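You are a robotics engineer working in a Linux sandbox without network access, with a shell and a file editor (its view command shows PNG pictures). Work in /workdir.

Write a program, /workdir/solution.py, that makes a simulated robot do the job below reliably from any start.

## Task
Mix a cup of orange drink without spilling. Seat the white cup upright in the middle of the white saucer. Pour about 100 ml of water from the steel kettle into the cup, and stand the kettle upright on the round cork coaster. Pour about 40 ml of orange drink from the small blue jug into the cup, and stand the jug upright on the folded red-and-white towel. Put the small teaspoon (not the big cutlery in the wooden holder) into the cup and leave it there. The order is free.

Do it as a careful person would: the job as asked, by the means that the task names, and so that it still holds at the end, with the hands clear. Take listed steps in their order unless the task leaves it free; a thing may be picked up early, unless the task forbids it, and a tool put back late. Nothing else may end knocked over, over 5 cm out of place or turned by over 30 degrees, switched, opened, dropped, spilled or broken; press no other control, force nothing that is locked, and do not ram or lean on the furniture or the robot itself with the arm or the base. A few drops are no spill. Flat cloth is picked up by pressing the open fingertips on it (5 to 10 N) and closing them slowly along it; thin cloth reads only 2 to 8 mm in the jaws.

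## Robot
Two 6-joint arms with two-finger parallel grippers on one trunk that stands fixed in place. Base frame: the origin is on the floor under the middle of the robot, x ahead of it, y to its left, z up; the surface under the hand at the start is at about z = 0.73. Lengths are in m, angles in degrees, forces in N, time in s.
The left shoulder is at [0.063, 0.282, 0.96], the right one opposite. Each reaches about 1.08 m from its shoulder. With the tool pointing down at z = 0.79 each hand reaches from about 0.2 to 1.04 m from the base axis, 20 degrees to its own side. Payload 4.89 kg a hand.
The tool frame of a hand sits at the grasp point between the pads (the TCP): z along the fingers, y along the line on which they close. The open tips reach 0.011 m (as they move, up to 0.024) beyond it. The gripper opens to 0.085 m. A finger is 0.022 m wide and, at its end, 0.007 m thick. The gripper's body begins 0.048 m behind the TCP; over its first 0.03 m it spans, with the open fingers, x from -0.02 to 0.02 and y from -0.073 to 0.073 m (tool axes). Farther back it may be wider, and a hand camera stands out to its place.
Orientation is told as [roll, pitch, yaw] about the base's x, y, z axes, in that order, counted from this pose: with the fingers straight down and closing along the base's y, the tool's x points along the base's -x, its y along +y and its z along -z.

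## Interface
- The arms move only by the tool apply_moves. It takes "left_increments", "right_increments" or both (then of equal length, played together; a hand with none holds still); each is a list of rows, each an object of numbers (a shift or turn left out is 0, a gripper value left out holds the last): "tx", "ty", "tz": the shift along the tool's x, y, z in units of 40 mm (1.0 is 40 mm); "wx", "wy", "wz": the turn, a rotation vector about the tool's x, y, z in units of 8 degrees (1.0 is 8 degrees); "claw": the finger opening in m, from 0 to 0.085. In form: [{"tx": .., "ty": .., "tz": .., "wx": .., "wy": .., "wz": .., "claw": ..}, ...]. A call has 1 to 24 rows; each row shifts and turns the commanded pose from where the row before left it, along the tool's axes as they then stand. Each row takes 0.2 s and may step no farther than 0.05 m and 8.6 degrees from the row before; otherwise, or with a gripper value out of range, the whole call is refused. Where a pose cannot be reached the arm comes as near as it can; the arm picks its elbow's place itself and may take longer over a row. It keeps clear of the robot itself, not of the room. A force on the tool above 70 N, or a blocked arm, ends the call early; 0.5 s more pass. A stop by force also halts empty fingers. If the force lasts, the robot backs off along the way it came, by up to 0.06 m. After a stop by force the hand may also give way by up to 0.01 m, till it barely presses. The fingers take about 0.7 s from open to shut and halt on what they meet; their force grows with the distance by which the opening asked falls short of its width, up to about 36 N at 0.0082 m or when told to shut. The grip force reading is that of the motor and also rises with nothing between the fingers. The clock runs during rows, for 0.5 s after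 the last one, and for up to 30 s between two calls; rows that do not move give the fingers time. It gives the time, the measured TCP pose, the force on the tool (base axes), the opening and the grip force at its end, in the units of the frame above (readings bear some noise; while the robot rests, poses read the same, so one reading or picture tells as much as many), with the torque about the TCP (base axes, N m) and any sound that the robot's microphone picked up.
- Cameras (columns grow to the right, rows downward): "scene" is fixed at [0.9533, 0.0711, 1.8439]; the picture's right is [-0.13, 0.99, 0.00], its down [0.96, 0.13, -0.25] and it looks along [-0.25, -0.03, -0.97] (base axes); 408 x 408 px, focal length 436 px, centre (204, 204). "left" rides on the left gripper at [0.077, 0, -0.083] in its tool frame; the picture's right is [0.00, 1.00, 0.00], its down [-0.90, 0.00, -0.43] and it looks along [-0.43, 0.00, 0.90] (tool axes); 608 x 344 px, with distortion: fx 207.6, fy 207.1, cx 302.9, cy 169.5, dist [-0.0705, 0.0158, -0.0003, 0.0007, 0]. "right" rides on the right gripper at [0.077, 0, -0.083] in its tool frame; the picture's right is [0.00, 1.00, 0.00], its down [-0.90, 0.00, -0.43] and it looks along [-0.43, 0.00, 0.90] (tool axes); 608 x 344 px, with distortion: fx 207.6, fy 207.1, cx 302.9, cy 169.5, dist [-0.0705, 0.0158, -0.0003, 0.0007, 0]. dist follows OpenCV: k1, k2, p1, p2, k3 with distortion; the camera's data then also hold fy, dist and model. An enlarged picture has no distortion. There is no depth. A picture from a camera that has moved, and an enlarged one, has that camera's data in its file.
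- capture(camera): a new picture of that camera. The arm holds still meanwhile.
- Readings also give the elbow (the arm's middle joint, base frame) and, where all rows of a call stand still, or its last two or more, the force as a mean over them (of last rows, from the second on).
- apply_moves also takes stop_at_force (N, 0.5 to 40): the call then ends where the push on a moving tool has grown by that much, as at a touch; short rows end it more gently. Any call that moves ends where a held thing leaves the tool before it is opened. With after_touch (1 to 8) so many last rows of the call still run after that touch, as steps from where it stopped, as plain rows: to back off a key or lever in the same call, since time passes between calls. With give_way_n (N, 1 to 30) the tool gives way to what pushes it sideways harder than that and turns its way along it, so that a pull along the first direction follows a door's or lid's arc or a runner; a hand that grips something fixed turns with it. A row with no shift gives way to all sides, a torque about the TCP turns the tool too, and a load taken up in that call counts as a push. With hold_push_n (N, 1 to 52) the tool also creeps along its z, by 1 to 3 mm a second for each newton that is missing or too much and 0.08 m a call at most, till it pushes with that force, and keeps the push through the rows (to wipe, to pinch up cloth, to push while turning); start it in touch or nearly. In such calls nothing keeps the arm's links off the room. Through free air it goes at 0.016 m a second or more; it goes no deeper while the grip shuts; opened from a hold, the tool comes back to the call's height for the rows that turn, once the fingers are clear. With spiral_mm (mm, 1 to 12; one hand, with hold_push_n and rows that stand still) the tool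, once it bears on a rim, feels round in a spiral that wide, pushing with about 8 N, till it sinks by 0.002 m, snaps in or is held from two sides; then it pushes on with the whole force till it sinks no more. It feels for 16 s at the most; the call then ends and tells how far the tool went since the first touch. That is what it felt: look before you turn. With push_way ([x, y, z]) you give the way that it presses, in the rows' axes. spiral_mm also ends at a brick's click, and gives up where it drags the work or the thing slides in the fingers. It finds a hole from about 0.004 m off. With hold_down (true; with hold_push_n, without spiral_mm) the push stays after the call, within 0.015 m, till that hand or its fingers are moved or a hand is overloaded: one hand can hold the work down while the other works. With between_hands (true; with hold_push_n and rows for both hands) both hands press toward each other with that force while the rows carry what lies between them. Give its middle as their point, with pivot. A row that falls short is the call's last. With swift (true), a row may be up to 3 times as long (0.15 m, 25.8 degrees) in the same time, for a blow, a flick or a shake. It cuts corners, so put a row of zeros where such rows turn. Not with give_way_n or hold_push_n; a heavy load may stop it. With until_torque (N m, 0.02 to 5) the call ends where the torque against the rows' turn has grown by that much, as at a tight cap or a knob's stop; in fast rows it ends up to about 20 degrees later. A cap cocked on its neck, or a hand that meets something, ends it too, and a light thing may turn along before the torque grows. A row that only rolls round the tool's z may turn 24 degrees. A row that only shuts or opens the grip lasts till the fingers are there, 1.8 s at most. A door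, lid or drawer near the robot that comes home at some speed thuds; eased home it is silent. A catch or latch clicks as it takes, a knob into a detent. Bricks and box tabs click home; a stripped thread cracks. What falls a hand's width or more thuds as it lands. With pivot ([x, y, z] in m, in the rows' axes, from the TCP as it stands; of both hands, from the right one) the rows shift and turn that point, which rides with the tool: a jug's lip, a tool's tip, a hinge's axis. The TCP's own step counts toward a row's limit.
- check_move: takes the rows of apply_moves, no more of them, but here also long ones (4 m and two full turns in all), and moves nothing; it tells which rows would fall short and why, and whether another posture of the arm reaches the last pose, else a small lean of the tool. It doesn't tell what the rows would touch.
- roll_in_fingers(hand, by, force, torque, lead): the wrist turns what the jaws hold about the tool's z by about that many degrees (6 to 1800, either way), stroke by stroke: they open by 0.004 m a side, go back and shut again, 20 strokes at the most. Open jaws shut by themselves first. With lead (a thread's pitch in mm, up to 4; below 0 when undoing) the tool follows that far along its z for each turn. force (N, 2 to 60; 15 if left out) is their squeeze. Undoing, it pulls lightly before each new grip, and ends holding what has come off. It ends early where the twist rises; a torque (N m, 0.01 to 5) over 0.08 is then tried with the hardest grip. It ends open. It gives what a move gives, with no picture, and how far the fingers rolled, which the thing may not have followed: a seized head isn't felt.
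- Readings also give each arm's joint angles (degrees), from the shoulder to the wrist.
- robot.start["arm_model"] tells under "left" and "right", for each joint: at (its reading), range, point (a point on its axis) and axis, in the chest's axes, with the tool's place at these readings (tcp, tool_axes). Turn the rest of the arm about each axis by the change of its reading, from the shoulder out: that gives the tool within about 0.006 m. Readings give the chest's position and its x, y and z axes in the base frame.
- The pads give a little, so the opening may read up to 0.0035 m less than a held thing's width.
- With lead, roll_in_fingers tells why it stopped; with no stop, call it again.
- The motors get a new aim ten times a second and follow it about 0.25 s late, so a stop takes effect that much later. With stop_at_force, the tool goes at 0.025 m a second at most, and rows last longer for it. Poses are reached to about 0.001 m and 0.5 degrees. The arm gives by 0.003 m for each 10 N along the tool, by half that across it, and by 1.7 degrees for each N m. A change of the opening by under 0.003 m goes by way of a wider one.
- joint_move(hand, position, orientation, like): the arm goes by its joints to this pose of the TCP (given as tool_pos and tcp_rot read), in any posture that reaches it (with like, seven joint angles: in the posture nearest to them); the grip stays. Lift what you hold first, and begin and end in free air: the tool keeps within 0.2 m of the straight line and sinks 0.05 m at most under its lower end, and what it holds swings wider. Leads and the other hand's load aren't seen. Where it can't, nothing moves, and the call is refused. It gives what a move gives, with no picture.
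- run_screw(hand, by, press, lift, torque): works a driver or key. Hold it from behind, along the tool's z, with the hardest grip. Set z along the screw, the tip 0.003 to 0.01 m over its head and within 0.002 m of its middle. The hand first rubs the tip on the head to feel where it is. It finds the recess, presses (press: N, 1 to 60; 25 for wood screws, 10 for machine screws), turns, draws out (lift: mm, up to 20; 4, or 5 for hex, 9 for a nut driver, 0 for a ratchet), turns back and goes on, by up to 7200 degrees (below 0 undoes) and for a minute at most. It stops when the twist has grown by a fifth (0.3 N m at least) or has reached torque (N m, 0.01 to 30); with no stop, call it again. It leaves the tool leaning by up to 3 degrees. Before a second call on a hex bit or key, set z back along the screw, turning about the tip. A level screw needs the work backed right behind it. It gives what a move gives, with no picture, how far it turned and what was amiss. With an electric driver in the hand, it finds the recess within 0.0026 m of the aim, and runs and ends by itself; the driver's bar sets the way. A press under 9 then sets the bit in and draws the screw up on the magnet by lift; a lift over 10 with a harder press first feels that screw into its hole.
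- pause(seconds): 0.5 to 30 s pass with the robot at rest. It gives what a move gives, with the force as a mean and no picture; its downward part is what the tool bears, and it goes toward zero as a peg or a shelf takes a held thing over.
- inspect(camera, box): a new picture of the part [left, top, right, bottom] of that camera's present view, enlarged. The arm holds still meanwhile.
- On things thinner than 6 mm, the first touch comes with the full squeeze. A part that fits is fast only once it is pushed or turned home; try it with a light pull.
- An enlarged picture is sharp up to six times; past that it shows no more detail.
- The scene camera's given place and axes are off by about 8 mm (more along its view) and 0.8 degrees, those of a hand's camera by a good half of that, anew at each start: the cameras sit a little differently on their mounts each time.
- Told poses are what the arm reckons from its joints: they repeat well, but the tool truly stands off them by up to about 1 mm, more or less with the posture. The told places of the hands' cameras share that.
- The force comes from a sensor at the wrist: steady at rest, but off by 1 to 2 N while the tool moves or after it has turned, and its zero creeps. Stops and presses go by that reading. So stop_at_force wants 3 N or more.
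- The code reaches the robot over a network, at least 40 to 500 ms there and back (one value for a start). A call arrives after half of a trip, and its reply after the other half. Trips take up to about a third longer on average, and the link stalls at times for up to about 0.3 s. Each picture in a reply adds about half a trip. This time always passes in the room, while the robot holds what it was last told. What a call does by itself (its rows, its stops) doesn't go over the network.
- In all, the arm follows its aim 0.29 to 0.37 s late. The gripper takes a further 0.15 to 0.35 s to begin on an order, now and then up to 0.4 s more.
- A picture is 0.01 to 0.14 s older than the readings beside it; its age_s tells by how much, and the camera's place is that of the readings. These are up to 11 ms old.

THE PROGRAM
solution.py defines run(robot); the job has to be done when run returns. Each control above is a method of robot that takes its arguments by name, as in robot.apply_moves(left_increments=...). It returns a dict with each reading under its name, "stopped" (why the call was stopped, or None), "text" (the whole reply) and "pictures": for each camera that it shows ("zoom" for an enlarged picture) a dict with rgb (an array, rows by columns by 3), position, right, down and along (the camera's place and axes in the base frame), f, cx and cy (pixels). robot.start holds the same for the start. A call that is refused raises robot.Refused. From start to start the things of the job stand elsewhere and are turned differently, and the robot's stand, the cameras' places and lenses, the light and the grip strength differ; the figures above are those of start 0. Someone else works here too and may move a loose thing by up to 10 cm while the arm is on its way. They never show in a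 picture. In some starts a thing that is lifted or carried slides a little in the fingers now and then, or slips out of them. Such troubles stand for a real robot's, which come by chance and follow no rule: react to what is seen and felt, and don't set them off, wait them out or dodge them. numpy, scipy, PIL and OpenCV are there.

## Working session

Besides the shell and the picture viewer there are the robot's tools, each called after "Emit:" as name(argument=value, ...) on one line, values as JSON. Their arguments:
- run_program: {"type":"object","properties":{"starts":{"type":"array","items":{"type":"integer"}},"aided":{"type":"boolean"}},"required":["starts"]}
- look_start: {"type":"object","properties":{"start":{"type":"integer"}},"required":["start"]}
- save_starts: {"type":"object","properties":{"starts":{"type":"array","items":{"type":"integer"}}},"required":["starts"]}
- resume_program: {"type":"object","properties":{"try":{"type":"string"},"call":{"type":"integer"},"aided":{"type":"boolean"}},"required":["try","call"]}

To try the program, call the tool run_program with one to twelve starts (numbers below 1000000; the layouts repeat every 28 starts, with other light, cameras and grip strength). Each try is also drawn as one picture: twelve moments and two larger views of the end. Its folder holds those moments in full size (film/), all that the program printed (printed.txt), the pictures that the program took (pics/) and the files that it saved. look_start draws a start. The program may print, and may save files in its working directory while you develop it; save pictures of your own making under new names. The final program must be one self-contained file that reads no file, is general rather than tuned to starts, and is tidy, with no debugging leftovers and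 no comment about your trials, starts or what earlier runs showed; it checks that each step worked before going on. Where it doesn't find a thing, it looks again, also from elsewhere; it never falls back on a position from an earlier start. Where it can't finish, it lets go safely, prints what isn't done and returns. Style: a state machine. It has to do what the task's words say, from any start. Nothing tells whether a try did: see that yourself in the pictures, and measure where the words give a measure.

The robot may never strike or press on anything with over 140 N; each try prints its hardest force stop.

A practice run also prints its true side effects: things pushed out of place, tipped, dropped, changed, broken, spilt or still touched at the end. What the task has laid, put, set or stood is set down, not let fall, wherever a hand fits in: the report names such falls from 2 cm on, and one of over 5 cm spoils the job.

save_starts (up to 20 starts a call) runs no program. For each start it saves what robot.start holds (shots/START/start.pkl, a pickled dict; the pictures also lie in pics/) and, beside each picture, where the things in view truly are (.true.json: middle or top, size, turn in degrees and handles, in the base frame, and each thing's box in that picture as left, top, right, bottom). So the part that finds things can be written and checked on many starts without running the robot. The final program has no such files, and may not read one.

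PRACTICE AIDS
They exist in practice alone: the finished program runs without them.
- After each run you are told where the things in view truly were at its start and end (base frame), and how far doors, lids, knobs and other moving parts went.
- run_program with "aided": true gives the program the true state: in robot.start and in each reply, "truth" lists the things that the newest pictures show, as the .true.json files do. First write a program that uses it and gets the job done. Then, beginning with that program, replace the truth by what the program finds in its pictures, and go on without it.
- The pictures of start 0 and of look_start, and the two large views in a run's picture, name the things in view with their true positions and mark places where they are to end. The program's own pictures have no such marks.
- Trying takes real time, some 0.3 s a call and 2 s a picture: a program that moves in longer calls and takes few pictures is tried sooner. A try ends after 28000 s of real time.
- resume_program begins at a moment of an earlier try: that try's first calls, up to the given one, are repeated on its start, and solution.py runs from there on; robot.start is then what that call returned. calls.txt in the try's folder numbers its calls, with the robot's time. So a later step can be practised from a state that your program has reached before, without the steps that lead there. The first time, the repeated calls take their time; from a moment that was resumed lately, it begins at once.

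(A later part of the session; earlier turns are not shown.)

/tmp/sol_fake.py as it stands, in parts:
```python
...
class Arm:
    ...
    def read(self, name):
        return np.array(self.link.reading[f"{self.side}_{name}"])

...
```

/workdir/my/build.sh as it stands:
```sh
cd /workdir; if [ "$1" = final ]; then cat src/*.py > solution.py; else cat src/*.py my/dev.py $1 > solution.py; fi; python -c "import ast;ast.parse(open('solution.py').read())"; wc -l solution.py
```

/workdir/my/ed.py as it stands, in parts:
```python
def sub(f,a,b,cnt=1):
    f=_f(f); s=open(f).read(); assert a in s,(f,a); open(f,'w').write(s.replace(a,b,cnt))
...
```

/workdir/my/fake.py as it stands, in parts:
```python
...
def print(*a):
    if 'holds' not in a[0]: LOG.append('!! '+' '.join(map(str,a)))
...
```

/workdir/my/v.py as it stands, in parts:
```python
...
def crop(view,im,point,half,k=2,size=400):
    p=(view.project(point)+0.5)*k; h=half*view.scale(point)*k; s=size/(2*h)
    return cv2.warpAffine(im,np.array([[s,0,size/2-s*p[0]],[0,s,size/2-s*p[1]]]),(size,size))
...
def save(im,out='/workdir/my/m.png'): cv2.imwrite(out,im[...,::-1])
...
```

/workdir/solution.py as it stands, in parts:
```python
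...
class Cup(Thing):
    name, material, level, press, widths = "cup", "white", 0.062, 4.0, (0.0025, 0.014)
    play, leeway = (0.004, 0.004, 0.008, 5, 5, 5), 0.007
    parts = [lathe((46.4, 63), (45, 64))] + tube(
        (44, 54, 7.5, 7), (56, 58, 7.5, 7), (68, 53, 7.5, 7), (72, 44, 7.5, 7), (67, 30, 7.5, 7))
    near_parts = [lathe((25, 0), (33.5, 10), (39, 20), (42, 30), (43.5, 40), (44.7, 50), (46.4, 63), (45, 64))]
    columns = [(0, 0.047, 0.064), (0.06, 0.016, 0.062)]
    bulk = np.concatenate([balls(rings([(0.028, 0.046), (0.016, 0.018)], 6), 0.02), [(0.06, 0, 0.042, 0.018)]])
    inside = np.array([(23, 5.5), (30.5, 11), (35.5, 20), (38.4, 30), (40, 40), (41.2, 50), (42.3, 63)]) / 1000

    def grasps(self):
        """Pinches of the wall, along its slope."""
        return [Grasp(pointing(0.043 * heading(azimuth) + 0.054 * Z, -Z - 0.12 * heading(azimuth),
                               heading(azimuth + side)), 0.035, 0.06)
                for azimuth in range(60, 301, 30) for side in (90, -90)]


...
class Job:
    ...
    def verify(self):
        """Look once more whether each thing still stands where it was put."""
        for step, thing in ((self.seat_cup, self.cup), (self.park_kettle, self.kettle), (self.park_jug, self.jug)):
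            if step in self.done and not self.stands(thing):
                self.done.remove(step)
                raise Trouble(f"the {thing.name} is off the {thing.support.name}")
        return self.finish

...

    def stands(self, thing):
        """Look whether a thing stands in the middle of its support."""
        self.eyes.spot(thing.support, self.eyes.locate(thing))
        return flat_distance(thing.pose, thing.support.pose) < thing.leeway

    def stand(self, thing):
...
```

```bash
cd /workdir; cat > /tmp/e.py <<'EOF'
exec(open('/workdir/my/ed.py').read())
print(open('/workdir/my/ed.py').read())
EOF
python /tmp/e.py; sed -n 1,200p my/fake.py | head -150
```

```text
def sub(f,a,b,cnt=1):
    f=_f(f); s=open(f).read(); assert a in s,(f,a); open(f,'w').write(s.replace(a,b,cnt))
def cut(f,a,b,new):
    f=_f(f); s=open(f).read(); i=s.index(a); j=s.index(b,i) if b else len(s); open(f,'w').write(s[:i]+new+s[j:])
def add(f,new): open(_f(f),'a').write(new)
def _f(f):
    import glob
    return glob.glob(f'/workdir/src/{f}_*.py')[0] if isinstance(f,int) else '/workdir/'+f

"""Offline kinematic dry run of the job with true poses."""
import sys,pickle,glob,time,json,os
src=''.join(open(f).read() for f in sorted(glob.glob('/workdir/src/*.py')))
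open('/tmp/sol_fake.py','w').write(src)
exec(compile(src,'/tmp/sol_fake.py','exec'))
TN={'cup':('cup',0.015),'saucer':('saucer',0),'coaster':('coaster',0),'towel':('folded tea towel',0),'jug':('milk jug',0.0198),'kettle':('electric kettle',0.0365),'teaspoon':('teaspoon',0)}
def layout(n):
    tr={}
    for f in glob.glob(f'/workdir/shots/{n}/pics/*.true.json'):
        for t in json.load(open(f))['things']: tr[t['name']]=t
    out={}
    for k,(nm,o) in TN.items():
        if nm not in tr: return None
        t=tr[nm]; c=np.array(t.get('centre',t.get('top')))-o*heading(t['yaw']); c[2]=TABLE; out[k]=standing(c,t['yaw'])
    return out
class FakeRobot:
    Refused=KeyError
    def __init__(s,n): s.start=pickle.load(open(f'/workdir/shots/{n}/start.pkl','rb'))
    def pause(s,**k): return {}
def setq(arm,q):
    r=arm.link.reading; P=arm.frames(q[None])[4][0]
    r[arm.side+'_joint angles']=np.insert(q,2,0); r[arm.side+'_tool_pos']=P[:3,3]
    r[arm.side+'_tcp_rot']=Rotation.from_matrix(P[:3,:3]@TOOL_DOWN).as_euler('xyz',degrees=True)
LOG=[]; W={}; time.sleep=lambda s:None
import random
SLIP=float(os.environ.get('SLIP',0)); ERR=float(os.environ.get('ERR',0))
def follow(arm,path,pace=FAST,touch=None):
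    lim=arm.limits.copy(); arm.limits=lim+[-3,3]
    q=arm.solve(path,arm.flipped); arm.limits=lim
    if q is None:
        import traceback; raise Trouble('FAKE unreachable '+'>'.join(f.name for f in traceback.extract_stack()[-5:-1]))
    d,a=apart(path[:-1],path[1:]); arm.link.reading['time_s']+=0.2*np.maximum(d/(min(pace[0],0.005) if touch else pace[0]),a/pace[1]).sum()+1.3
    hit=False
    if touch and arm.hold and pace is CREEP and not isinstance(arm.hold.thing,Spoon): q=arm.solve(raised(path[-1],0.014)[None],arm.flipped); hit=True
    setq(arm,q[-1]); W['calls']+=1
    if arm.hold:
        _,th,g=arm.hold; th.pose=arm.pose@np.linalg.inv(g.pose); r=arm.link.reading; k=arm.side+'_grip_width'
        if g.hook and not hit:
            r[k]=0.0285+0.5*(r[k]-0.0285)+0.5*W['sag']/1400*np.clip((55-tilt_of(th.pose))/35,0,1)
            if W['err'] is not None: th.pose=th.pose@turn_about(g.pose[:3,3],Z,W['err'][0])@turn_about(g.pose[:3,3],X,W['err'][1]); W['err']=None
        if th.name=='jug' and not hit and random.random()<SLIP and r[k]>0.063: r[k]-=random.choice((0.002,0.004,0.006)); LOG.append(f'slip{r[k]*1000:.0f}')
        th.pose=th.pose@th.gives(g,arm.held_width,arm.opening); arm.keep(arm.hold)
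        W['true'][th.name]=th.pose
        if hasattr(th,'lip'): W['tilt'][th.name]=max(W['tilt'].get(th.name,0),tilt_of(th.pose))
    return hit
def grip(arm,o):
    e=W['job'].hands.engaged
    if o>0: arm.link.reading[arm.side+'_grip_width']=o
    elif not arm.hold:
        arm.link.reading[arm.side+'_grip_width']={'jug':0.0717,'kettle':0.0285}.get(e.thing.name,0.006)
        W['err']=(random.choice((-1,1))*ERR,random.choice((-1,1))*ERR/2); W['sag']=random.uniform(6,20)
_lg=Hands.let_go
def lg(s):
    th=s.engaged.thing
    if th.name!='teaspoon': W['true'][th.name]=standing(th.place,yaw_of(th.pose))
    _lg(s)
Hands.let_go=lg
_pd=Hands.put_down
def pd(s,*a): LOG.append('PUTDOWN'); _pd(s,*a)
Hands.put_down=pd
def switch(arm): setq(arm,arm.solve((arm.home if arm.flipped else arm.flipped_home)[None],not arm.flipped)[0])
Arm.follow,Arm.grip,Arm.switch_wrist=follow,grip,switch
def snap(s,arm,t,h): W['pics']+=1; s.link.reading['time_s']+=0.8
Eyes.snap=snap
WALLERR=float(os.environ.get('WALLERR',0))
Eyes.match=lambda s,th,v,lo,hi:(W['true'][th.name],1.0)
far_edge=lambda v: W['wall']-WALLERR
def fit(th,v,p,*a,**k): return W['true'][th.name],np.eye(4),1.0
def handle_shows(a,b,p): return True
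_snap0=None
def fit_rim(v,p,s): return W['true']['cup'],1.0
def liquid_volume(v,p,l): return max(0,W['tilt'].get('jug',0)-58)*4.5+max(0,W['tilt'].get('kettle',0)-64)*25
_take=Hands.take
def take(s,h):
    g=h.grasp.pose; LOG.append(f"{h.thing.name} {h.arm.side[0]}"+(f" y{wrap(yaw_of(h.thing.pose)):.0f} "+','.join(f'{v*10:.0f}' for v in g[:3,2])+(' TOP' if h.thing.name=='kettle' and g[0,3]<0.11 else '') if h.thing.name in('kettle','jug') else '')); return _take(s,h)
Hands.take=take
_carry=Hands.carry
def carry(s,arm,poses,**k):
    if arm.hold.grasp.hook and np.linalg.norm(poses[0,:2,3]-poses[-1,:2,3])>0.03: LOG.append(f'h{(poses[:,2,3].max()-TABLE)*100:.0f}')
    return _carry(s,arm,poses,**k)
Hands.carry=carry
_dose=Hands.dose
def dose(s,arm,az,v):
    w=s.room.partner(arm); e=(w.pose@CAMERA_MOUNT)[:3,3]-s.planner.cup.place
    LOG.append(f"az{wrap(az):.0f} eye{wrap(bearing(e)-az):.0f}/{math.degrees(math.acos(unit(e)[2])):.0f}/{e[2]:.2f}"); return _dose(s,arm,az,v)
Hands.dose=dose
_lp=Planner.landing_post
def lp(s,h,w):
    p=_lp(s,h,w)
    if p[0]<=0: LOG.append('NOPOST')
    return p
Planner.landing_post=lp
import builtins
def print(*a):
    if 'holds' not in a[0]: LOG.append('!! '+' '.join(map(str,a)))
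def dry(n,true=None,wall=None):
    true=dict(true or layout(n)); wall=wall or WALLS[n%28][0]
    true.setdefault('cutlery holder',standing((wall-0.055,WALLS[n%28][1],TABLE),0))
    random.seed(n); LOG.clear(); W.update(true=true,tilt={},pics=0,calls=0,wall=wall)
    W['job']=j=Job(FakeRobot(n)); t=time.time(); j.run()
    return f"{n}: cpu {time.time()-t:.0f} sim {j.link.time:.0f} pics {W['pics']} calls {W['calls']} | "+'; '.join(f'{k}'+(f' x{len(list(g))}' if k[0]=='!' else '') for k,g in itertools.groupby(l for l in LOG if 'Not done' not in l))+(' FAIL' if any('Not done' in l for l in LOG) else '')
WALLS=pickle.load(open('/workdir/my/walls.pkl','rb')) if os.path.exists('/workdir/my/walls.pkl') else None
if __name__=='__main__':
    for n in map(int,sys.argv[1:]): builtins.print(dry(n),flush=True)
```

```bash
cd /workdir; cat > /tmp/e.py <<'EOF'
exec(open('/workdir/my/ed.py').read())
sub(20,"play, leeway = (0.004, 0.004, 0.008, 5, 5, 5), 0.007","play, leeway = (0.004, 0.004, 0.008, 5, 5, 5), 0.006")
sub(90,"if step in self.done and not self.stands(thing):","if step in self.done and not self.stands(thing, allowance=0.0025):")
sub(90,"def stands(self, thing):","def stands(self, thing, allowance=0.0):")
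sub(90,"< thing.leeway\n","< thing.leeway + allowance\n")
EOF
python /tmp/e.py; export OMP_NUM_THREADS=1 OPENBLAS_NUM_THREADS=1
(WALLERR=0.008 ERR=3 python my/fake.py 10 7 & WALLERR=0.008 ERR=3 python my/fake.py 1 0; wait) 2>&1 | cut -c1-300
bash my/build.sh final; python -m pyflakes solution.py 2>&1 | head; awk 'length>125' solution.py | wc -l; grep -n "open(\|pickle\|truth\|imwrite" solution.py
```

```text
1: cpu 14 sim 599 pics 157 calls 174 | cup l; jug l y140 -3,-0,-10; az0 eye-90/43/0.29; kettle l y14 5,-2,-8; kettle l y44 -0,-10,-0; h10; az-120 eye45/44/0.40; h15; teaspoon l
10: cpu 15 sim 568 pics 152 calls 164 | cup l; jug l y-131 -3,-0,-10; az48 eye-123/44/0.34; kettle r y89 2,-6,-8; kettle r y119 -0,-10,-0; h10; az-12 eye87/36/0.39; h15; teaspoon l
0: cpu 7 sim 621 pics 178 calls 181 | cup l; jug l y82 -3,-0,-10; az-96 eye-24/44/0.40; kettle r y-12 5,2,-8 TOP; kettle r y-57 0,10,0; h8; az96 eye54/36/0.39; h15; teaspoon l
7: cpu 10 sim 529 pics 133 calls 156 | cup l; jug l y138 -3,-0,-10; az36 eye-96/43/0.29; kettle r y95 -0,-10,-0; h14; az-12 eye72/43/0.29; h15; teaspoon l
1820 solution.py
python3.13: No module named pyflakes
0
```

Emit:
run_program(starts=[122,119,113,120,126,128,130,135,112,132,136,138], aided=false)

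```text
start 122: the program ran to its end; ended at 756 s after 377 calls; force stops 0; side effects: none; picture: runs/025_start122/film.png
truly, at the start (base frame, m): cup middle [0.669, 0.336, 0.762], turned -102.0 degrees; saucer top [0.801, 0.036, 0.735], turned -134.0 degrees; electric kettle middle [1.016, -0.109, 0.831], turned 89.0 degrees; coaster middle [0.736, -0.179, 0.733], turned 70.0 degrees; milk jug middle [0.604, -0.028, 0.78], turned -131.0 degrees; folded tea towel middle [0.466, -0.321, 0.738], turned 80.0 degrees; teaspoon middle [0.649, 0.158, 0.737], turned 73.0 degrees; silver sachet middle [0.787, 0.348, 0.733]; kettle lid middle [1.015, -0.144, 0.924], turned to -0.0 degrees (shut 0.0, open 82.0)
truly, at the end (base frame, m): cup middle [0.791, 0.026, 0.767], turned -127.0 degrees; saucer top [0.801, 0.036, 0.735], turned -134.0 degrees; electric kettle middle [0.721, -0.147, 0.837], turned 109.0 degrees; coaster middle [0.736, -0.18, 0.733], turned 70.0 degrees; milk jug middle [0.45, -0.326, 0.797], turned -162.0 degrees; folded tea towel middle [0.466, -0.321, 0.738], turned 80.0 degrees; teaspoon middle [0.791, 0.012, 0.789], turned 74.0 degrees
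truly, parts that move: kettle lid turns from 0 (shut) to 82 (open) degrees: -0 at the start, -0 to -0 on the way, -0 at the end; kettle switch turns from 0 (shut) to 14 (open) degrees: -0 at the start, -0 to -0 on the way, 0 at the end
The cup holds 40 ml of drink.
The cup holds 102 ml of water.

start 119: the program ran to its end; ended at 630 s after 358 calls; force stops 0; side effects: none; picture: runs/025_start119/film.png
truly, at the start (base frame, m): cup middle [0.648, 0.416, 0.762], turned -25.0 degrees; saucer top [0.75, 0.013, 0.735], turned -63.0 degrees; electric kettle middle [0.966, -0.137, 0.831], turned 95.0 degrees; coaster middle [0.705, -0.225, 0.733], turned -54.0 degrees; milk jug middle [0.566, 0.045, 0.78], turned 138.0 degrees; folded tea towel middle [0.484, -0.14, 0.738], turned -64.0 degrees; teaspoon middle [0.419, 0.263, 0.737], turned -57.0 degrees; silver sachet middle [0.787, 0.348, 0.733]; saucer middle [0.75, 0.013, 0.741], turned -63.0 degrees; matt spoon middle [0.989, 0.198, 0.805], turned -35.0 degrees; wooden cutlery holder middle [0.98, 0.21, 0.776], turned -91.0 degrees; matt spoon middle [0.992, 0.205, 0.802], turned -41.0 degrees; matt fork middle [0.997, 0.196, 0.806], turned -51.0 degrees; kettle switch middle [0.96, -0.081, 0.929], turned to -0.0 degrees (shut 0.0, open 14.0); kettle lid middle [0.969, -0.172, 0.924], turned to -0.0 degrees (shut 0.0, open 82.0)
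truly, at the end (base frame, m): cup middle [0.764, 0.008, 0.767], turned -23.0 degrees; saucer top [0.75, 0.013, 0.735], turned -63.0 degrees; electric kettle middle [0.714, -0.191, 0.837], turned 76.0 degrees; coaster middle [0.705, -0.226, 0.733], turned -54.0 degrees; milk jug middle [0.472, -0.155, 0.797], turned -144.0 degrees; folded tea towel middle [0.484, -0.14, 0.738], turned -64.0 degrees; teaspoon middle [0.73, -0.012, 0.792], turned 47.0 degrees
truly, parts that move: kettle switch turns from 0 (shut) to 14 (open) degrees: -0 at the start, -0 to -0 on the way, 0 at the end; kettle lid turns from 0 (shut) to 82 (open) degrees: -0 at the start, -0 to -0 on the way, -0 at the end
The cup holds 37 ml of drink.
The cup holds 104 ml of water.

start 113: the program ran to its end; ended at 581 s after 338 calls; force stops 0; side effects: none; picture: runs/025_start113/film.png
truly, at the start (base frame, m): cup middle [0.552, 0.265, 0.762], turned -90.0 degrees; saucer top [0.726, 0.245, 0.735], turned -144.0 degrees; electric kettle middle [0.891, -0.002, 0.831], turned 14.0 degrees; coaster middle [0.664, -0.213, 0.733], turned -160.0 degrees; milk jug middle [0.576, 0.005, 0.78], turned 140.0 degrees; folded tea towel middle [0.466, -0.207, 0.738], turned -91.0 degrees; teaspoon middle [0.466, 0.114, 0.737], turned -90.0 degrees; kettle lid middle [0.857, -0.011, 0.924], turned to -0.0 degrees (shut 0.0, open 82.0); saucer middle [0.726, 0.245, 0.741], turned -144.0 degrees
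truly, at the end (base frame, m): cup middle [0.728, 0.229, 0.767], turned -87.0 degrees; saucer top [0.726, 0.245, 0.735], turned -144.0 degrees; electric kettle middle [0.657, -0.25, 0.837], turned -101.0 degrees; coaster middle [0.664, -0.212, 0.733], turned -160.0 degrees; milk jug middle [0.451, -0.207, 0.797], turned 178.0 degrees; folded tea towel middle [0.466, -0.207, 0.738], turned -91.0 degrees; teaspoon middle [0.724, 0.276, 0.791], turned -90.0 degrees; kettle switch middle [0.646, -0.306, 0.935], turned to 0.0 degrees (shut 0.0, open 14.0)
truly, parts that move: kettle lid turns from 0 (shut) to 82 (open) degrees: -0 at the start, -0 to -0 on the way, -0 at the end; kettle switch turns from 0 (shut) to 14 (open) degrees: -0 at the start, -0 to -0 on the way, 0 at the end
The cup holds 40 ml of drink.
The cup holds 105 ml of water.

start 120: the program ran to its end; ended at 673 s after 339 calls; force stops 0; side effects: none; picture: runs/025_start120/film.png
truly, at the start (base frame, m): cup middle [0.598, 0.103, 0.762], turned -22.0 degrees; saucer top [0.781, 0.148, 0.735], turned -72.0 degrees; electric kettle middle [0.862, -0.132, 0.831], turned 88.0 degrees; coaster middle [0.695, -0.087, 0.733], turned 12.0 degrees; milk jug middle [0.436, 0.129, 0.78], turned 59.0 degrees; folded tea towel middle [0.452, -0.171, 0.738], turned -134.0 degrees; teaspoon middle [0.493, 0.296, 0.737], turned 139.0 degrees; kettle lid middle [0.861, -0.167, 0.924], turned to -0.0 degrees (shut 0.0, open 82.0); silver sachet middle [0.737, 0.348, 0.733]; kettle switch middle [0.864, -0.075, 0.929], turned to -0.0 degrees (shut 0.0, open 14.0); saucer middle [0.781, 0.148, 0.741], turned -72.0 degrees
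truly, at the end (base frame, m): cup middle [0.795, 0.142, 0.767], turned -15.0 degrees; saucer top [0.781, 0.148, 0.735], turned -72.0 degrees; electric kettle middle [0.686, -0.054, 0.837], turned 104.0 degrees; coaster middle [0.695, -0.088, 0.733], turned 12.0 degrees; milk jug middle [0.44, -0.158, 0.797], turned 122.0 degrees; folded tea towel middle [0.452, -0.171, 0.738], turned -134.0 degrees; teaspoon middle [0.805, 0.124, 0.792], turned 139.0 degrees
truly, parts that move: kettle lid turns from 0 (shut) to 82 (open) degrees: -0 at the start, -0 to -0 on the way, -0 at the end; kettle switch turns from 0 (shut) to 14 (open) degrees: -0 at the start, -0 to -0 on the way, 0 at the end
The cup holds 37 ml of drink.
The cup holds 96 ml of water.

start 126: the program ran to its end; ended at 553 s after 344 calls; force stops 0; side effects: none; picture: runs/025_start126/film.png
truly, at the start (base frame, m): cup middle [0.606, 0.205, 0.762], turned -7.0 degrees; saucer top [0.801, 0.239, 0.735], turned -123.0 degrees; electric kettle middle [0.943, -0.101, 0.831], turned 125.0 degrees; coaster middle [0.712, -0.297, 0.733], turned 149.0 degrees; milk jug middle [0.7, 0.059, 0.78], turned -93.0 degrees; folded tea towel middle [0.47, -0.071, 0.738], turned -53.0 degrees; teaspoon middle [0.401, 0.123, 0.737], turned -70.0 degrees; silver sachet middle [0.737, 0.398, 0.733]; saucer middle [0.801, 0.239, 0.741], turned -123.0 degrees; kettle switch middle [0.911, -0.055, 0.929], turned to -0.0 degrees (shut 0.0, open 14.0)
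truly, at the end (base frame, m): cup middle [0.818, 0.239, 0.767], turned -4.0 degrees; saucer top [0.801, 0.239, 0.735], turned -123.0 degrees; electric kettle middle [0.692, -0.273, 0.837], turned 135.0 degrees; coaster middle [0.712, -0.297, 0.733], turned 149.0 degrees; milk jug middle [0.457, -0.058, 0.797], turned 120.0 degrees; folded tea towel middle [0.47, -0.071, 0.738], turned -53.0 degrees; teaspoon middle [0.792, 0.27, 0.791], turned -70.0 degrees; kettle switch middle [0.652, -0.233, 0.935], turned to 0.0 degrees (shut 0.0, open 14.0); kettle lid middle [0.716, -0.298, 0.93], turned to -0.0 degrees (shut 0.0, open 82.0)
truly, parts that move: kettle switch turns from 0 (shut) to 14 (open) degrees: -0 at the start, -0 to -0 on the way, 0 at the end; kettle lid turns from 0 (shut) to 82 (open) degrees: -0 at the start, -0 to -0 on the way, -0 at the end
The cup holds 48 ml of drink.
The cup holds 105 ml of water.

start 128: the program ran to its end; ended at 662 s after 398 calls; force stops 0; side effects: none; picture: runs/025_start128/film.png
truly, at the start (base frame, m): cup middle [0.644, 0.203, 0.762], turned -139.0 degrees; saucer top [0.856, 0.075, 0.735], turned -163.0 degrees; electric kettle middle [0.944, -0.249, 0.831], turned -103.0 degrees; coaster middle [0.755, -0.214, 0.733], turned -90.0 degrees; milk jug middle [0.659, -0.116, 0.78], turned -98.0 degrees; folded tea towel middle [0.489, -0.343, 0.738], turned 87.0 degrees; teaspoon middle [0.453, 0.153, 0.737], turned 146.0 degrees; silver sachet middle [0.787, 0.298, 0.733]
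truly, at the end (base frame, m): cup middle [0.843, 0.069, 0.767], turned -152.0 degrees; saucer top [0.856, 0.075, 0.735], turned -163.0 degrees; electric kettle middle [0.772, -0.252, 0.837], turned -59.0 degrees; coaster middle [0.754, -0.214, 0.733], turned -90.0 degrees; milk jug middle [0.491, -0.332, 0.797], turned 72.0 degrees; folded tea towel middle [0.489, -0.343, 0.738], turned 87.0 degrees; teaspoon middle [0.883, 0.059, 0.792], turned 145.0 degrees
truly, parts that move: kettle switch turns from 0 (shut) to 14 (open) degrees: -0 at the start, -0 to -0 on the way, 0 at the end; kettle lid turns from 0 (shut) to 82 (open) degrees: -0 at the start, -0 to -0 on the way, -0 at the end
The cup holds 43 ml of drink.
The cup holds 96 ml of water.

start 130: the program ran to its end; ended at 618 s after 373 calls; force stops 0; side effects: none; picture: runs/025_start130/film.png
truly, at the start (base frame, m): cup middle [0.644, 0.371, 0.762], turned 118.0 degrees; saucer top [0.838, 0.256, 0.735], turned 18.0 degrees; electric kettle middle [0.953, -0.025, 0.831], turned -94.0 degrees; coaster middle [0.732, -0.173, 0.733], turned -2.0 degrees; milk jug middle [0.621, 0.139, 0.78], turned -146.0 degrees; folded tea towel middle [0.544, -0.216, 0.738], turned 66.0 degrees; teaspoon middle [0.479, 0.109, 0.737], turned 123.0 degrees; silver sachet middle [0.787, 0.398, 0.733]; kettle switch middle [0.949, -0.081, 0.929], turned to -0.0 degrees (shut 0.0, open 14.0); kettle lid middle [0.955, 0.01, 0.924], turned to -0.0 degrees (shut 0.0, open 82.0); saucer middle [0.838, 0.256, 0.741], turned 18.0 degrees
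truly, at the end (base frame, m): cup middle [0.828, 0.268, 0.767], turned 117.0 degrees; saucer top [0.838, 0.256, 0.735], turned 18.0 degrees; electric kettle middle [0.736, -0.212, 0.837], turned -84.0 degrees; coaster middle [0.732, -0.173, 0.733], turned -2.0 degrees; milk jug middle [0.548, -0.173, 0.797], turned 75.0 degrees; folded tea towel middle [0.544, -0.216, 0.738], turned 66.0 degrees; teaspoon middle [0.851, 0.227, 0.792], turned 122.0 degrees
truly, parts that move: kettle switch turns from 0 (shut) to 14 (open) degrees: -0 at the start, -0 to -0 on the way, 0 at the end; kettle lid turns from 0 (shut) to 82 (open) degrees: -0 at the start, -0 to -0 on the way, -0 at the end
The cup holds 38 ml of drink.
The cup holds 102 ml of water.

start 135: the program ran to its end; ended at 557 s after 324 calls; force stops 0; side effects: none; picture: runs/025_start135/film.png
truly, at the start (base frame, m): cup middle [0.62, 0.126, 0.762], turned -90.0 degrees; saucer top [0.77, 0.109, 0.735], turned -13.0 degrees; electric kettle middle [0.961, -0.245, 0.831], turned -80.0 degrees; coaster middle [0.735, -0.283, 0.733], turned -31.0 degrees; milk jug middle [0.638, -0.074, 0.78], turned 151.0 degrees; folded tea towel middle [0.508, -0.316, 0.738], turned 54.0 degrees; teaspoon middle [0.518, 0.114, 0.737], turned -106.0 degrees; kettle switch middle [0.971, -0.301, 0.929], turned to -0.0 degrees (shut 0.0, open 14.0); kettle lid middle [0.955, -0.21, 0.924], turned to -0.0 degrees (shut 0.0, open 82.0); car leaflet middle [0.809, -0.552, 0.729], its own corners [[0.946, -0.433, 0.729], [0.651, -0.462, 0.729], [0.672, -0.671, 0.729], [0.967, -0.642, 0.73]], 100% lying open; saucer middle [0.77, 0.109, 0.741], turned -13.0 degrees
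truly, at the end (base frame, m): cup middle [0.774, 0.092, 0.767], turned -88.0 degrees; saucer top [0.77, 0.109, 0.735], turned -13.0 degrees; electric kettle middle [0.757, -0.319, 0.837], turned -61.0 degrees; coaster middle [0.735, -0.283, 0.733], turned -31.0 degrees; milk jug middle [0.517, -0.332, 0.797], turned -60.0 degrees; folded tea towel middle [0.508, -0.316, 0.738], turned 54.0 degrees; teaspoon middle [0.782, 0.136, 0.79], turned -106.0 degrees
truly, parts that move: kettle switch turns from 0 (shut) to 14 (open) degrees: -0 at the start, -0 to -0 on the way, 0 at the end; kettle lid turns from 0 (shut) to 82 (open) degrees: -0 at the start, -0 to -0 on the way, -0 at the end
The cup holds 37 ml of drink.
The cup holds 100 ml of water.

start 112: the program ran to its end; ended at 634 s after 396 calls; force stops 0; side effects: none; picture: runs/025_start112/film.png
truly, at the start (base frame, m): cup middle [0.624, 0.223, 0.762], turned -161.0 degrees; saucer top [0.855, 0.222, 0.735], turned -155.0 degrees; electric kettle middle [0.956, -0.115, 0.831], turned -12.0 degrees; coaster middle [0.726, -0.056, 0.733], turned 135.0 degrees; milk jug middle [0.557, -0.002, 0.78], turned 82.0 degrees; folded tea towel middle [0.576, -0.248, 0.738], turned 176.0 degrees; teaspoon middle [0.541, 0.371, 0.737], turned 123.0 degrees; kettle lid middle [0.921, -0.107, 0.924], turned to -0.0 degrees (shut 0.0, open 82.0); silver sachet middle [0.787, 0.398, 0.733]; kettle switch middle [1.011, -0.127, 0.929], turned to -0.0 degrees (shut 0.0, open 14.0); saucer middle [0.855, 0.222, 0.741], turned -155.0 degrees
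truly, at the end (base frame, m): cup middle [0.843, 0.216, 0.767], turned -165.0 degrees; saucer top [0.855, 0.222, 0.735], turned -155.0 degrees; electric kettle middle [0.751, -0.084, 0.837], turned -37.0 degrees; coaster middle [0.726, -0.055, 0.733], turned 135.0 degrees; milk jug middle [0.574, -0.235, 0.797], turned 84.0 degrees; folded tea towel middle [0.576, -0.248, 0.738], turned 176.0 degrees; teaspoon middle [0.873, 0.196, 0.789], turned 123.0 degrees
truly, parts that move: kettle lid turns from 0 (shut) to 82 (open) degrees: -0 at the start, -0 to -0 on the way, -0 at the end; kettle switch turns from 0 (shut) to 14 (open) degrees: -0 at the start, -0 to -0 on the way, 0 at the end
The cup holds 38 ml of drink.
The cup holds 98 ml of water.

start 132: the program ran to its end; ended at 700 s after 379 calls; force stops 0; side effects: none; picture: runs/025_start132/film.png
truly, at the start (base frame, m): cup middle [0.55, 0.215, 0.762], turned -90.0 degrees; saucer top [0.777, 0.222, 0.735], turned 177.0 degrees; electric kettle middle [0.812, 0.011, 0.831], turned -174.0 degrees; coaster middle [0.703, -0.34, 0.733], turned -70.0 degrees; milk jug middle [0.601, 0.052, 0.78], turned -1.0 degrees; folded tea towel middle [0.477, -0.215, 0.738], turned -180.0 degrees; teaspoon middle [0.422, 0.02, 0.737], turned 98.0 degrees; kettle switch middle [0.756, 0.005, 0.929], turned to -0.0 degrees (shut 0.0, open 14.0); kettle lid middle [0.847, 0.014, 0.924], turned to -0.0 degrees (shut 0.0, open 82.0)
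truly, at the end (base frame, m): cup middle [0.78, 0.208, 0.767], turned -88.0 degrees; saucer top [0.777, 0.222, 0.735], turned 177.0 degrees; electric kettle middle [0.725, -0.373, 0.837], turned -60.0 degrees; coaster middle [0.703, -0.34, 0.733], turned -70.0 degrees; milk jug middle [0.485, -0.204, 0.797], turned 61.0 degrees; folded tea towel middle [0.477, -0.215, 0.738], turned -180.0 degrees; teaspoon middle [0.781, 0.19, 0.792], turned 97.0 degrees; kettle lid middle [0.708, -0.343, 0.93], turned to -0.0 degrees (shut 0.0, open 82.0); kettle switch middle [0.753, -0.422, 0.935], turned to 0.0 degrees (shut 0.0, open 14.0)
truly, parts that move: kettle switch turns from 0 (shut) to 14 (open) degrees: -0 at the start, -0 to -0 on the way, 0 at the end; kettle lid turns from 0 (shut) to 82 (open) degrees: -0 at the start, -0 to -0 on the way, -0 at the end
The cup holds 37 ml of drink.
The cup holds 102 ml of water.

start 136: the program ran to its end; ended at 819 s after 419 calls; force stops 0; side effects: none; picture: runs/025_start136/film.png
truly, at the start (base frame, m): cup middle [0.643, 0.168, 0.762], turned 164.0 degrees; saucer top [0.861, 0.162, 0.735], turned 144.0 degrees; electric kettle middle [0.979, -0.128, 0.831], turned -173.0 degrees; coaster middle [0.806, -0.314, 0.733], turned -39.0 degrees; milk jug middle [0.674, 0.001, 0.78], turned 25.0 degrees; folded tea towel middle [0.6, -0.32, 0.738], turned -64.0 degrees; teaspoon middle [0.448, 0.298, 0.737], turned -176.0 degrees; silver sachet middle [0.787, 0.348, 0.733]; saucer middle [0.861, 0.162, 0.741], turned 144.0 degrees; kettle switch middle [0.923, -0.135, 0.929], turned to -0.0 degrees (shut 0.0, open 14.0)
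truly, at the end (base frame, m): cup middle [0.845, 0.166, 0.767], turned 166.0 degrees; saucer top [0.861, 0.162, 0.735], turned 144.0 degrees; electric kettle middle [0.805, -0.354, 0.837], turned -83.0 degrees; coaster middle [0.806, -0.314, 0.733], turned -39.0 degrees; milk jug middle [0.608, -0.302, 0.797], turned 73.0 degrees; folded tea towel middle [0.6, -0.32, 0.738], turned -64.0 degrees; teaspoon middle [0.892, 0.164, 0.792], turned -175.0 degrees
truly, parts that move: kettle switch turns from 0 (shut) to 14 (open) degrees: -0 at the start, -0 to -0 on the way, 0 at the end; kettle lid turns from 0 (shut) to 82 (open) degrees: -0 at the start, -0 to -0 on the way, -0 at the end
The cup holds 37 ml of drink.
The cup holds 98 ml of water.

start 138: the program ran to its end; ended at 594 s after 403 calls; force stops 0; side effects: none; picture: runs/025_start138/film.png
truly, at the start (base frame, m): cup middle [0.654, 0.15, 0.762], turned -93.0 degrees; saucer top [0.804, 0.223, 0.735], turned 4.0 degrees; electric kettle middle [0.987, -0.122, 0.831], turned 132.0 degrees; coaster middle [0.762, -0.118, 0.733], turned 10.0 degrees; milk jug middle [0.418, -0.059, 0.78], turned -95.0 degrees; folded tea towel middle [0.552, -0.254, 0.738], turned 52.0 degrees; teaspoon middle [0.52, 0.253, 0.737], turned 106.0 degrees; kettle switch middle [0.949, -0.08, 0.929], turned to -0.0 degrees (shut 0.0, open 14.0)
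truly, at the end (base frame, m): cup middle [0.805, 0.206, 0.767], turned -89.0 degrees; saucer top [0.804, 0.223, 0.735], turned 4.0 degrees; electric kettle middle [0.755, -0.089, 0.837], turned 105.0 degrees; coaster middle [0.763, -0.119, 0.733], turned 10.0 degrees; milk jug middle [0.539, -0.24, 0.797], turned 121.0 degrees; folded tea towel middle [0.552, -0.254, 0.738], turned 52.0 degrees; teaspoon middle [0.814, 0.19, 0.791], turned 106.0 degrees
truly, parts that move: kettle switch turns from 0 (shut) to 14 (open) degrees: -0 at the start, -0 to -0 on the way, 0 at the end; kettle lid turns from 0 (shut) to 82 (open) degrees: -0 at the start, -0 to -0 on the way, -0 at the end
The cup holds 36 ml of drink.
The cup holds 92 ml of water.
```

```bash
cd /workdir; cp solution.py my/solution_025.py; cp -r src my/src_025; python - <<'EOF'
import numpy as np, math
E={122:((.791,.026,-127),(.801,.036),(.721,-.147,109),(.736,-.18),(.45,-.326,-162),(.466,-.321),(.791,.012,.789)),
119:((.764,.008,-23),(.75,.013),(.714,-.191,76),(.705,-.226),(.472,-.155,-144),(.484,-.14),(.73,-.012,.792)),
113:((.728,.229,-87),(.726,.245),(.657,-.25,-101),(.664,-.212),(.451,-.207,178),(.466,-.207),(.724,.276,.791)),
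120:((.795,.142,-15),(.781,.148),(.686,-.054,104),(.695,-.088),(.44,-.158,122),(.452,-.171),(.805,.124,.792)),
126:((.818,.239,-4),(.801,.239),(.692,-.273,135),(.712,-.297),(.457,-.058,120),(.47,-.071),(.792,.27,.791)),
128:((.843,.069,-152),(.856,.075),(.772,-.252,-59),(.754,-.214),(.491,-.332,72),(.489,-.343),(.883,.059,.792)),
130:((.828,.268,117),(.838,.256),(.736,-.212,-84),(.732,-.173),(.548,-.173,75),(.544,-.216),(.851,.227,.792)),
135:((.774,.092,-88),(.77,.109),(.757,-.319,-61),(.735,-.283),(.517,-.332,-60),(.508,-.316),(.782,.136,.79)),
112:((.843,.216,-165),(.855,.222),(.751,-.084,-37),(.726,-.055),(.574,-.235,84),(.576,-.248),(.873,.196,.789)),
132:((.78,.208,-88),(.777,.222),(.725,-.373,-60),(.703,-.34),(.485,-.204,61),(.477,-.215),(.781,.19,.792)),
136:((.845,.166,166),(.861,.162),(.805,-.354,-83),(.806,-.314),(.608,-.302,73),(.6,-.32),(.892,.164,.792)),
138:((.805,.206,-89),(.804,.223),(.755,-.089,105),(.763,-.119),(.539,-.24,121),(.552,-.254),(.814,.19,.791))}
def ax(t,o): return np.array(t[:2])-o*np.array([math.cos(math.radians(t[2])),math.sin(math.radians(t[2]))])
for n,(c,s,k,co,j,t,sp) in E.items():
    print(n,'cup %.1f kettle %.1f jug %.1f spoon-from-cup %.0f mm'%(1e3*np.linalg.norm(ax(c,.015)-s),1e3*np.linalg.norm(ax(k,.0365)-co),1e3*np.linalg.norm(ax(j,.0198)-t),1e3*np.linalg.norm(ax(c,.015)-sp[:2])))
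EOF
ls runs/025_start130 runs/025_start130/film; for d in runs/025_*; do echo $d $(cat $d/printed.txt | tr '\n' ' '); done
```

```text
122 cup 2.2 kettle 3.5 jug 3.0 spoon-from-cup 28 mm
119 cup 0.9 kettle 0.4 jug 5.2 spoon-from-cup 33 mm
113 cup 1.6 kettle 2.2 jug 4.8 spoon-from-cup 32 mm
120 cup 2.2 kettle 1.4 jug 4.1 spoon-from-cup 33 mm
126 cup 2.3 kettle 6.1 jug 5.2 spoon-from-cup 32 mm
128 cup 1.1 kettle 6.8 jug 8.8 spoon-from-cup 32 mm
130 cup 3.5 kettle 2.7 jug 23.9 spoon-from-cup 32 mm
135 cup 4.0 kettle 5.9 jug 1.5 spoon-from-cup 30 mm
112 cup 3.3 kettle 8.2 jug 7.8 spoon-from-cup 28 mm
132 cup 2.7 kettle 4.0 jug 6.5 spoon-from-cup 33 mm
136 cup 1.5 kettle 6.6 jug 2.4 spoon-from-cup 32 mm
138 cup 2.1 kettle 5.5 jug 4.1 spoon-from-cup 32 mm
runs/025_start130:
calls.txt
film
film.png
pics
printed.txt
solution.py

runs/025_start130/film:
00_0s.png
01_33s.png
02_62s.png
03_90s.png
04_115s.png
05_148s.png
06_201s.png
07_250s.png
08_324s.png
09_408s.png
10_506s.png
11_618s.png
runs/025_start112 The cup holds 38 ml of drink. The cup holds 98 ml of water.
runs/025_start113 The cup holds 40 ml of drink. The cup holds 105 ml of water.
runs/025_start119 The cup holds 37 ml of drink. The cup holds 104 ml of water.
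runs/025_start120 The cup holds 37 ml of drink. The cup holds 96 ml of water.
runs/025_start122 The cup holds 40 ml of drink. The cup holds 102 ml of water.
runs/025_start126 The cup holds 48 ml of drink. The cup holds 105 ml of water.
runs/025_start128 The cup holds 43 ml of drink. The cup holds 96 ml of water.
runs/025_start130 The cup holds 38 ml of drink. The cup holds 102 ml of water.
runs/025_start132 The cup holds 37 ml of drink. The cup holds 102 ml of water.
runs/025_start135 The cup holds 37 ml of drink. The cup holds 100 ml of water.
runs/025_start136 The cup holds 37 ml of drink. The cup holds 98 ml of water.
runs/025_start138 The cup holds 36 ml of drink. The cup holds 92 ml of water.
```

View /workdir/runs/025_start130/film.png

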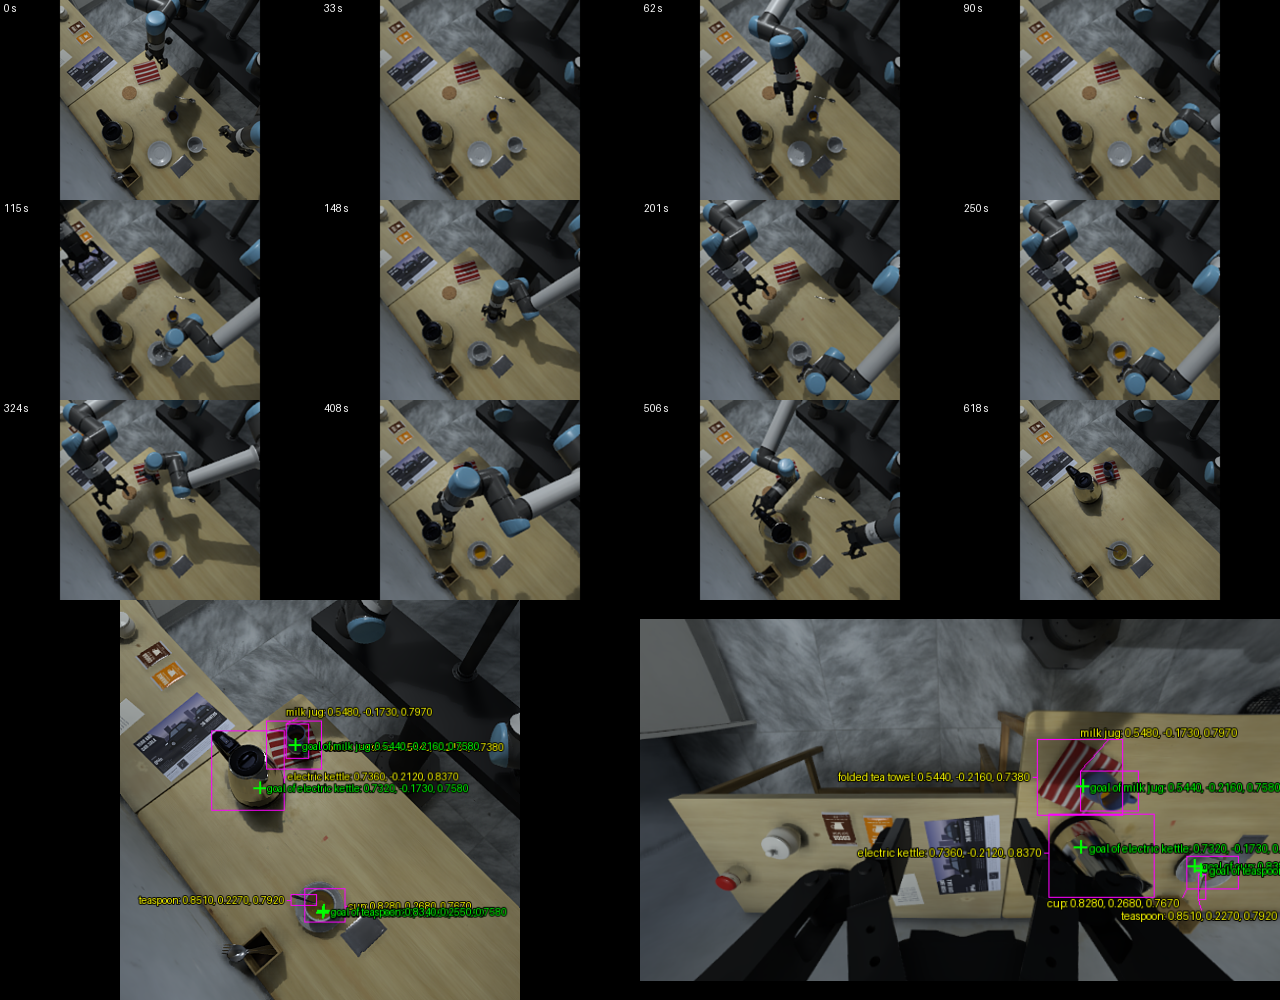

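```bash
cd /workdir; python - <<'EOF'
from PIL import Image, ImageDraw
import glob
S=[122,119,113,120,126,128,130,135,112,132,136,138]
ims=[Image.open(sorted(glob.glob(f'runs/025_start{n}/film/11_*.png'))[0]).convert('RGB') for n in S]
print(ims[0].size)
w=440
M=Image.new('RGB',(4*w,3*w))
for i,(n,im) in enumerate(zip(S,ims)):
    W,H=im.size
    im=im.crop((int(W*.12),int(H*.2),int(W*.88),int(H*.96))).resize((w,w),Image.LANCZOS); ImageDraw.Draw(im).text((4,4),str(n),fill='yellow'); M.paste(im,(i%4*w,i//4*w))
M.save('my/m1.png')
EOF
cat my/strip.py; ls runs/025_start126/pics | wc -l; grep -n "pause" runs/025_start126/calls.txt | head -20
```

```text
(640, 400)
import sys,glob,json,cv2,numpy as np
d,t0,t1=sys.argv[1],float(sys.argv[2]),float(sys.argv[3]); step=int(sys.argv[4]) if len(sys.argv)>4 else 1
calls=[l.split() for l in open(f'runs/{d}/calls.txt')]
ins=[(int(c[0]),float(c[1])) for c in calls if c[3]=='inspect']
fs=sorted(glob.glob(f'runs/{d}/pics/*zoom.png'))
ims=[]
for (n,t),f in list(zip(ins,fs)):
    if t0<=t<=t1:
        im=cv2.imread(f); s=250/max(im.shape[:2]); im=cv2.resize(im,None,fx=s,fy=s,interpolation=cv2.INTER_AREA)
        im=np.pad(im[:145],((0,145-min(145,im.shape[0])),(0,250-im.shape[1]),(0,0))); im=(255*(im/255)**0.7).astype(np.uint8)
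        cv2.putText(im,f'#{n} {t:.0f}s',(3,14),0,0.5,(0,255,255),1); ims.append(im)
ims=ims[::step]
while len(ims)%5: ims.append(ims[0]*0)
cv2.imwrite('my/m.png',np.vstack([np.hstack(ims[i:i+5]) for i in range(0,len(ims),5)]))
print(len(ins),len(fs),len(ims))
322
109:109 203.6 s pause
127:127 219.3 s pause
148:148 235.2 s pause
230:230 384.5 s pause
290:290 426.0 s pause
```

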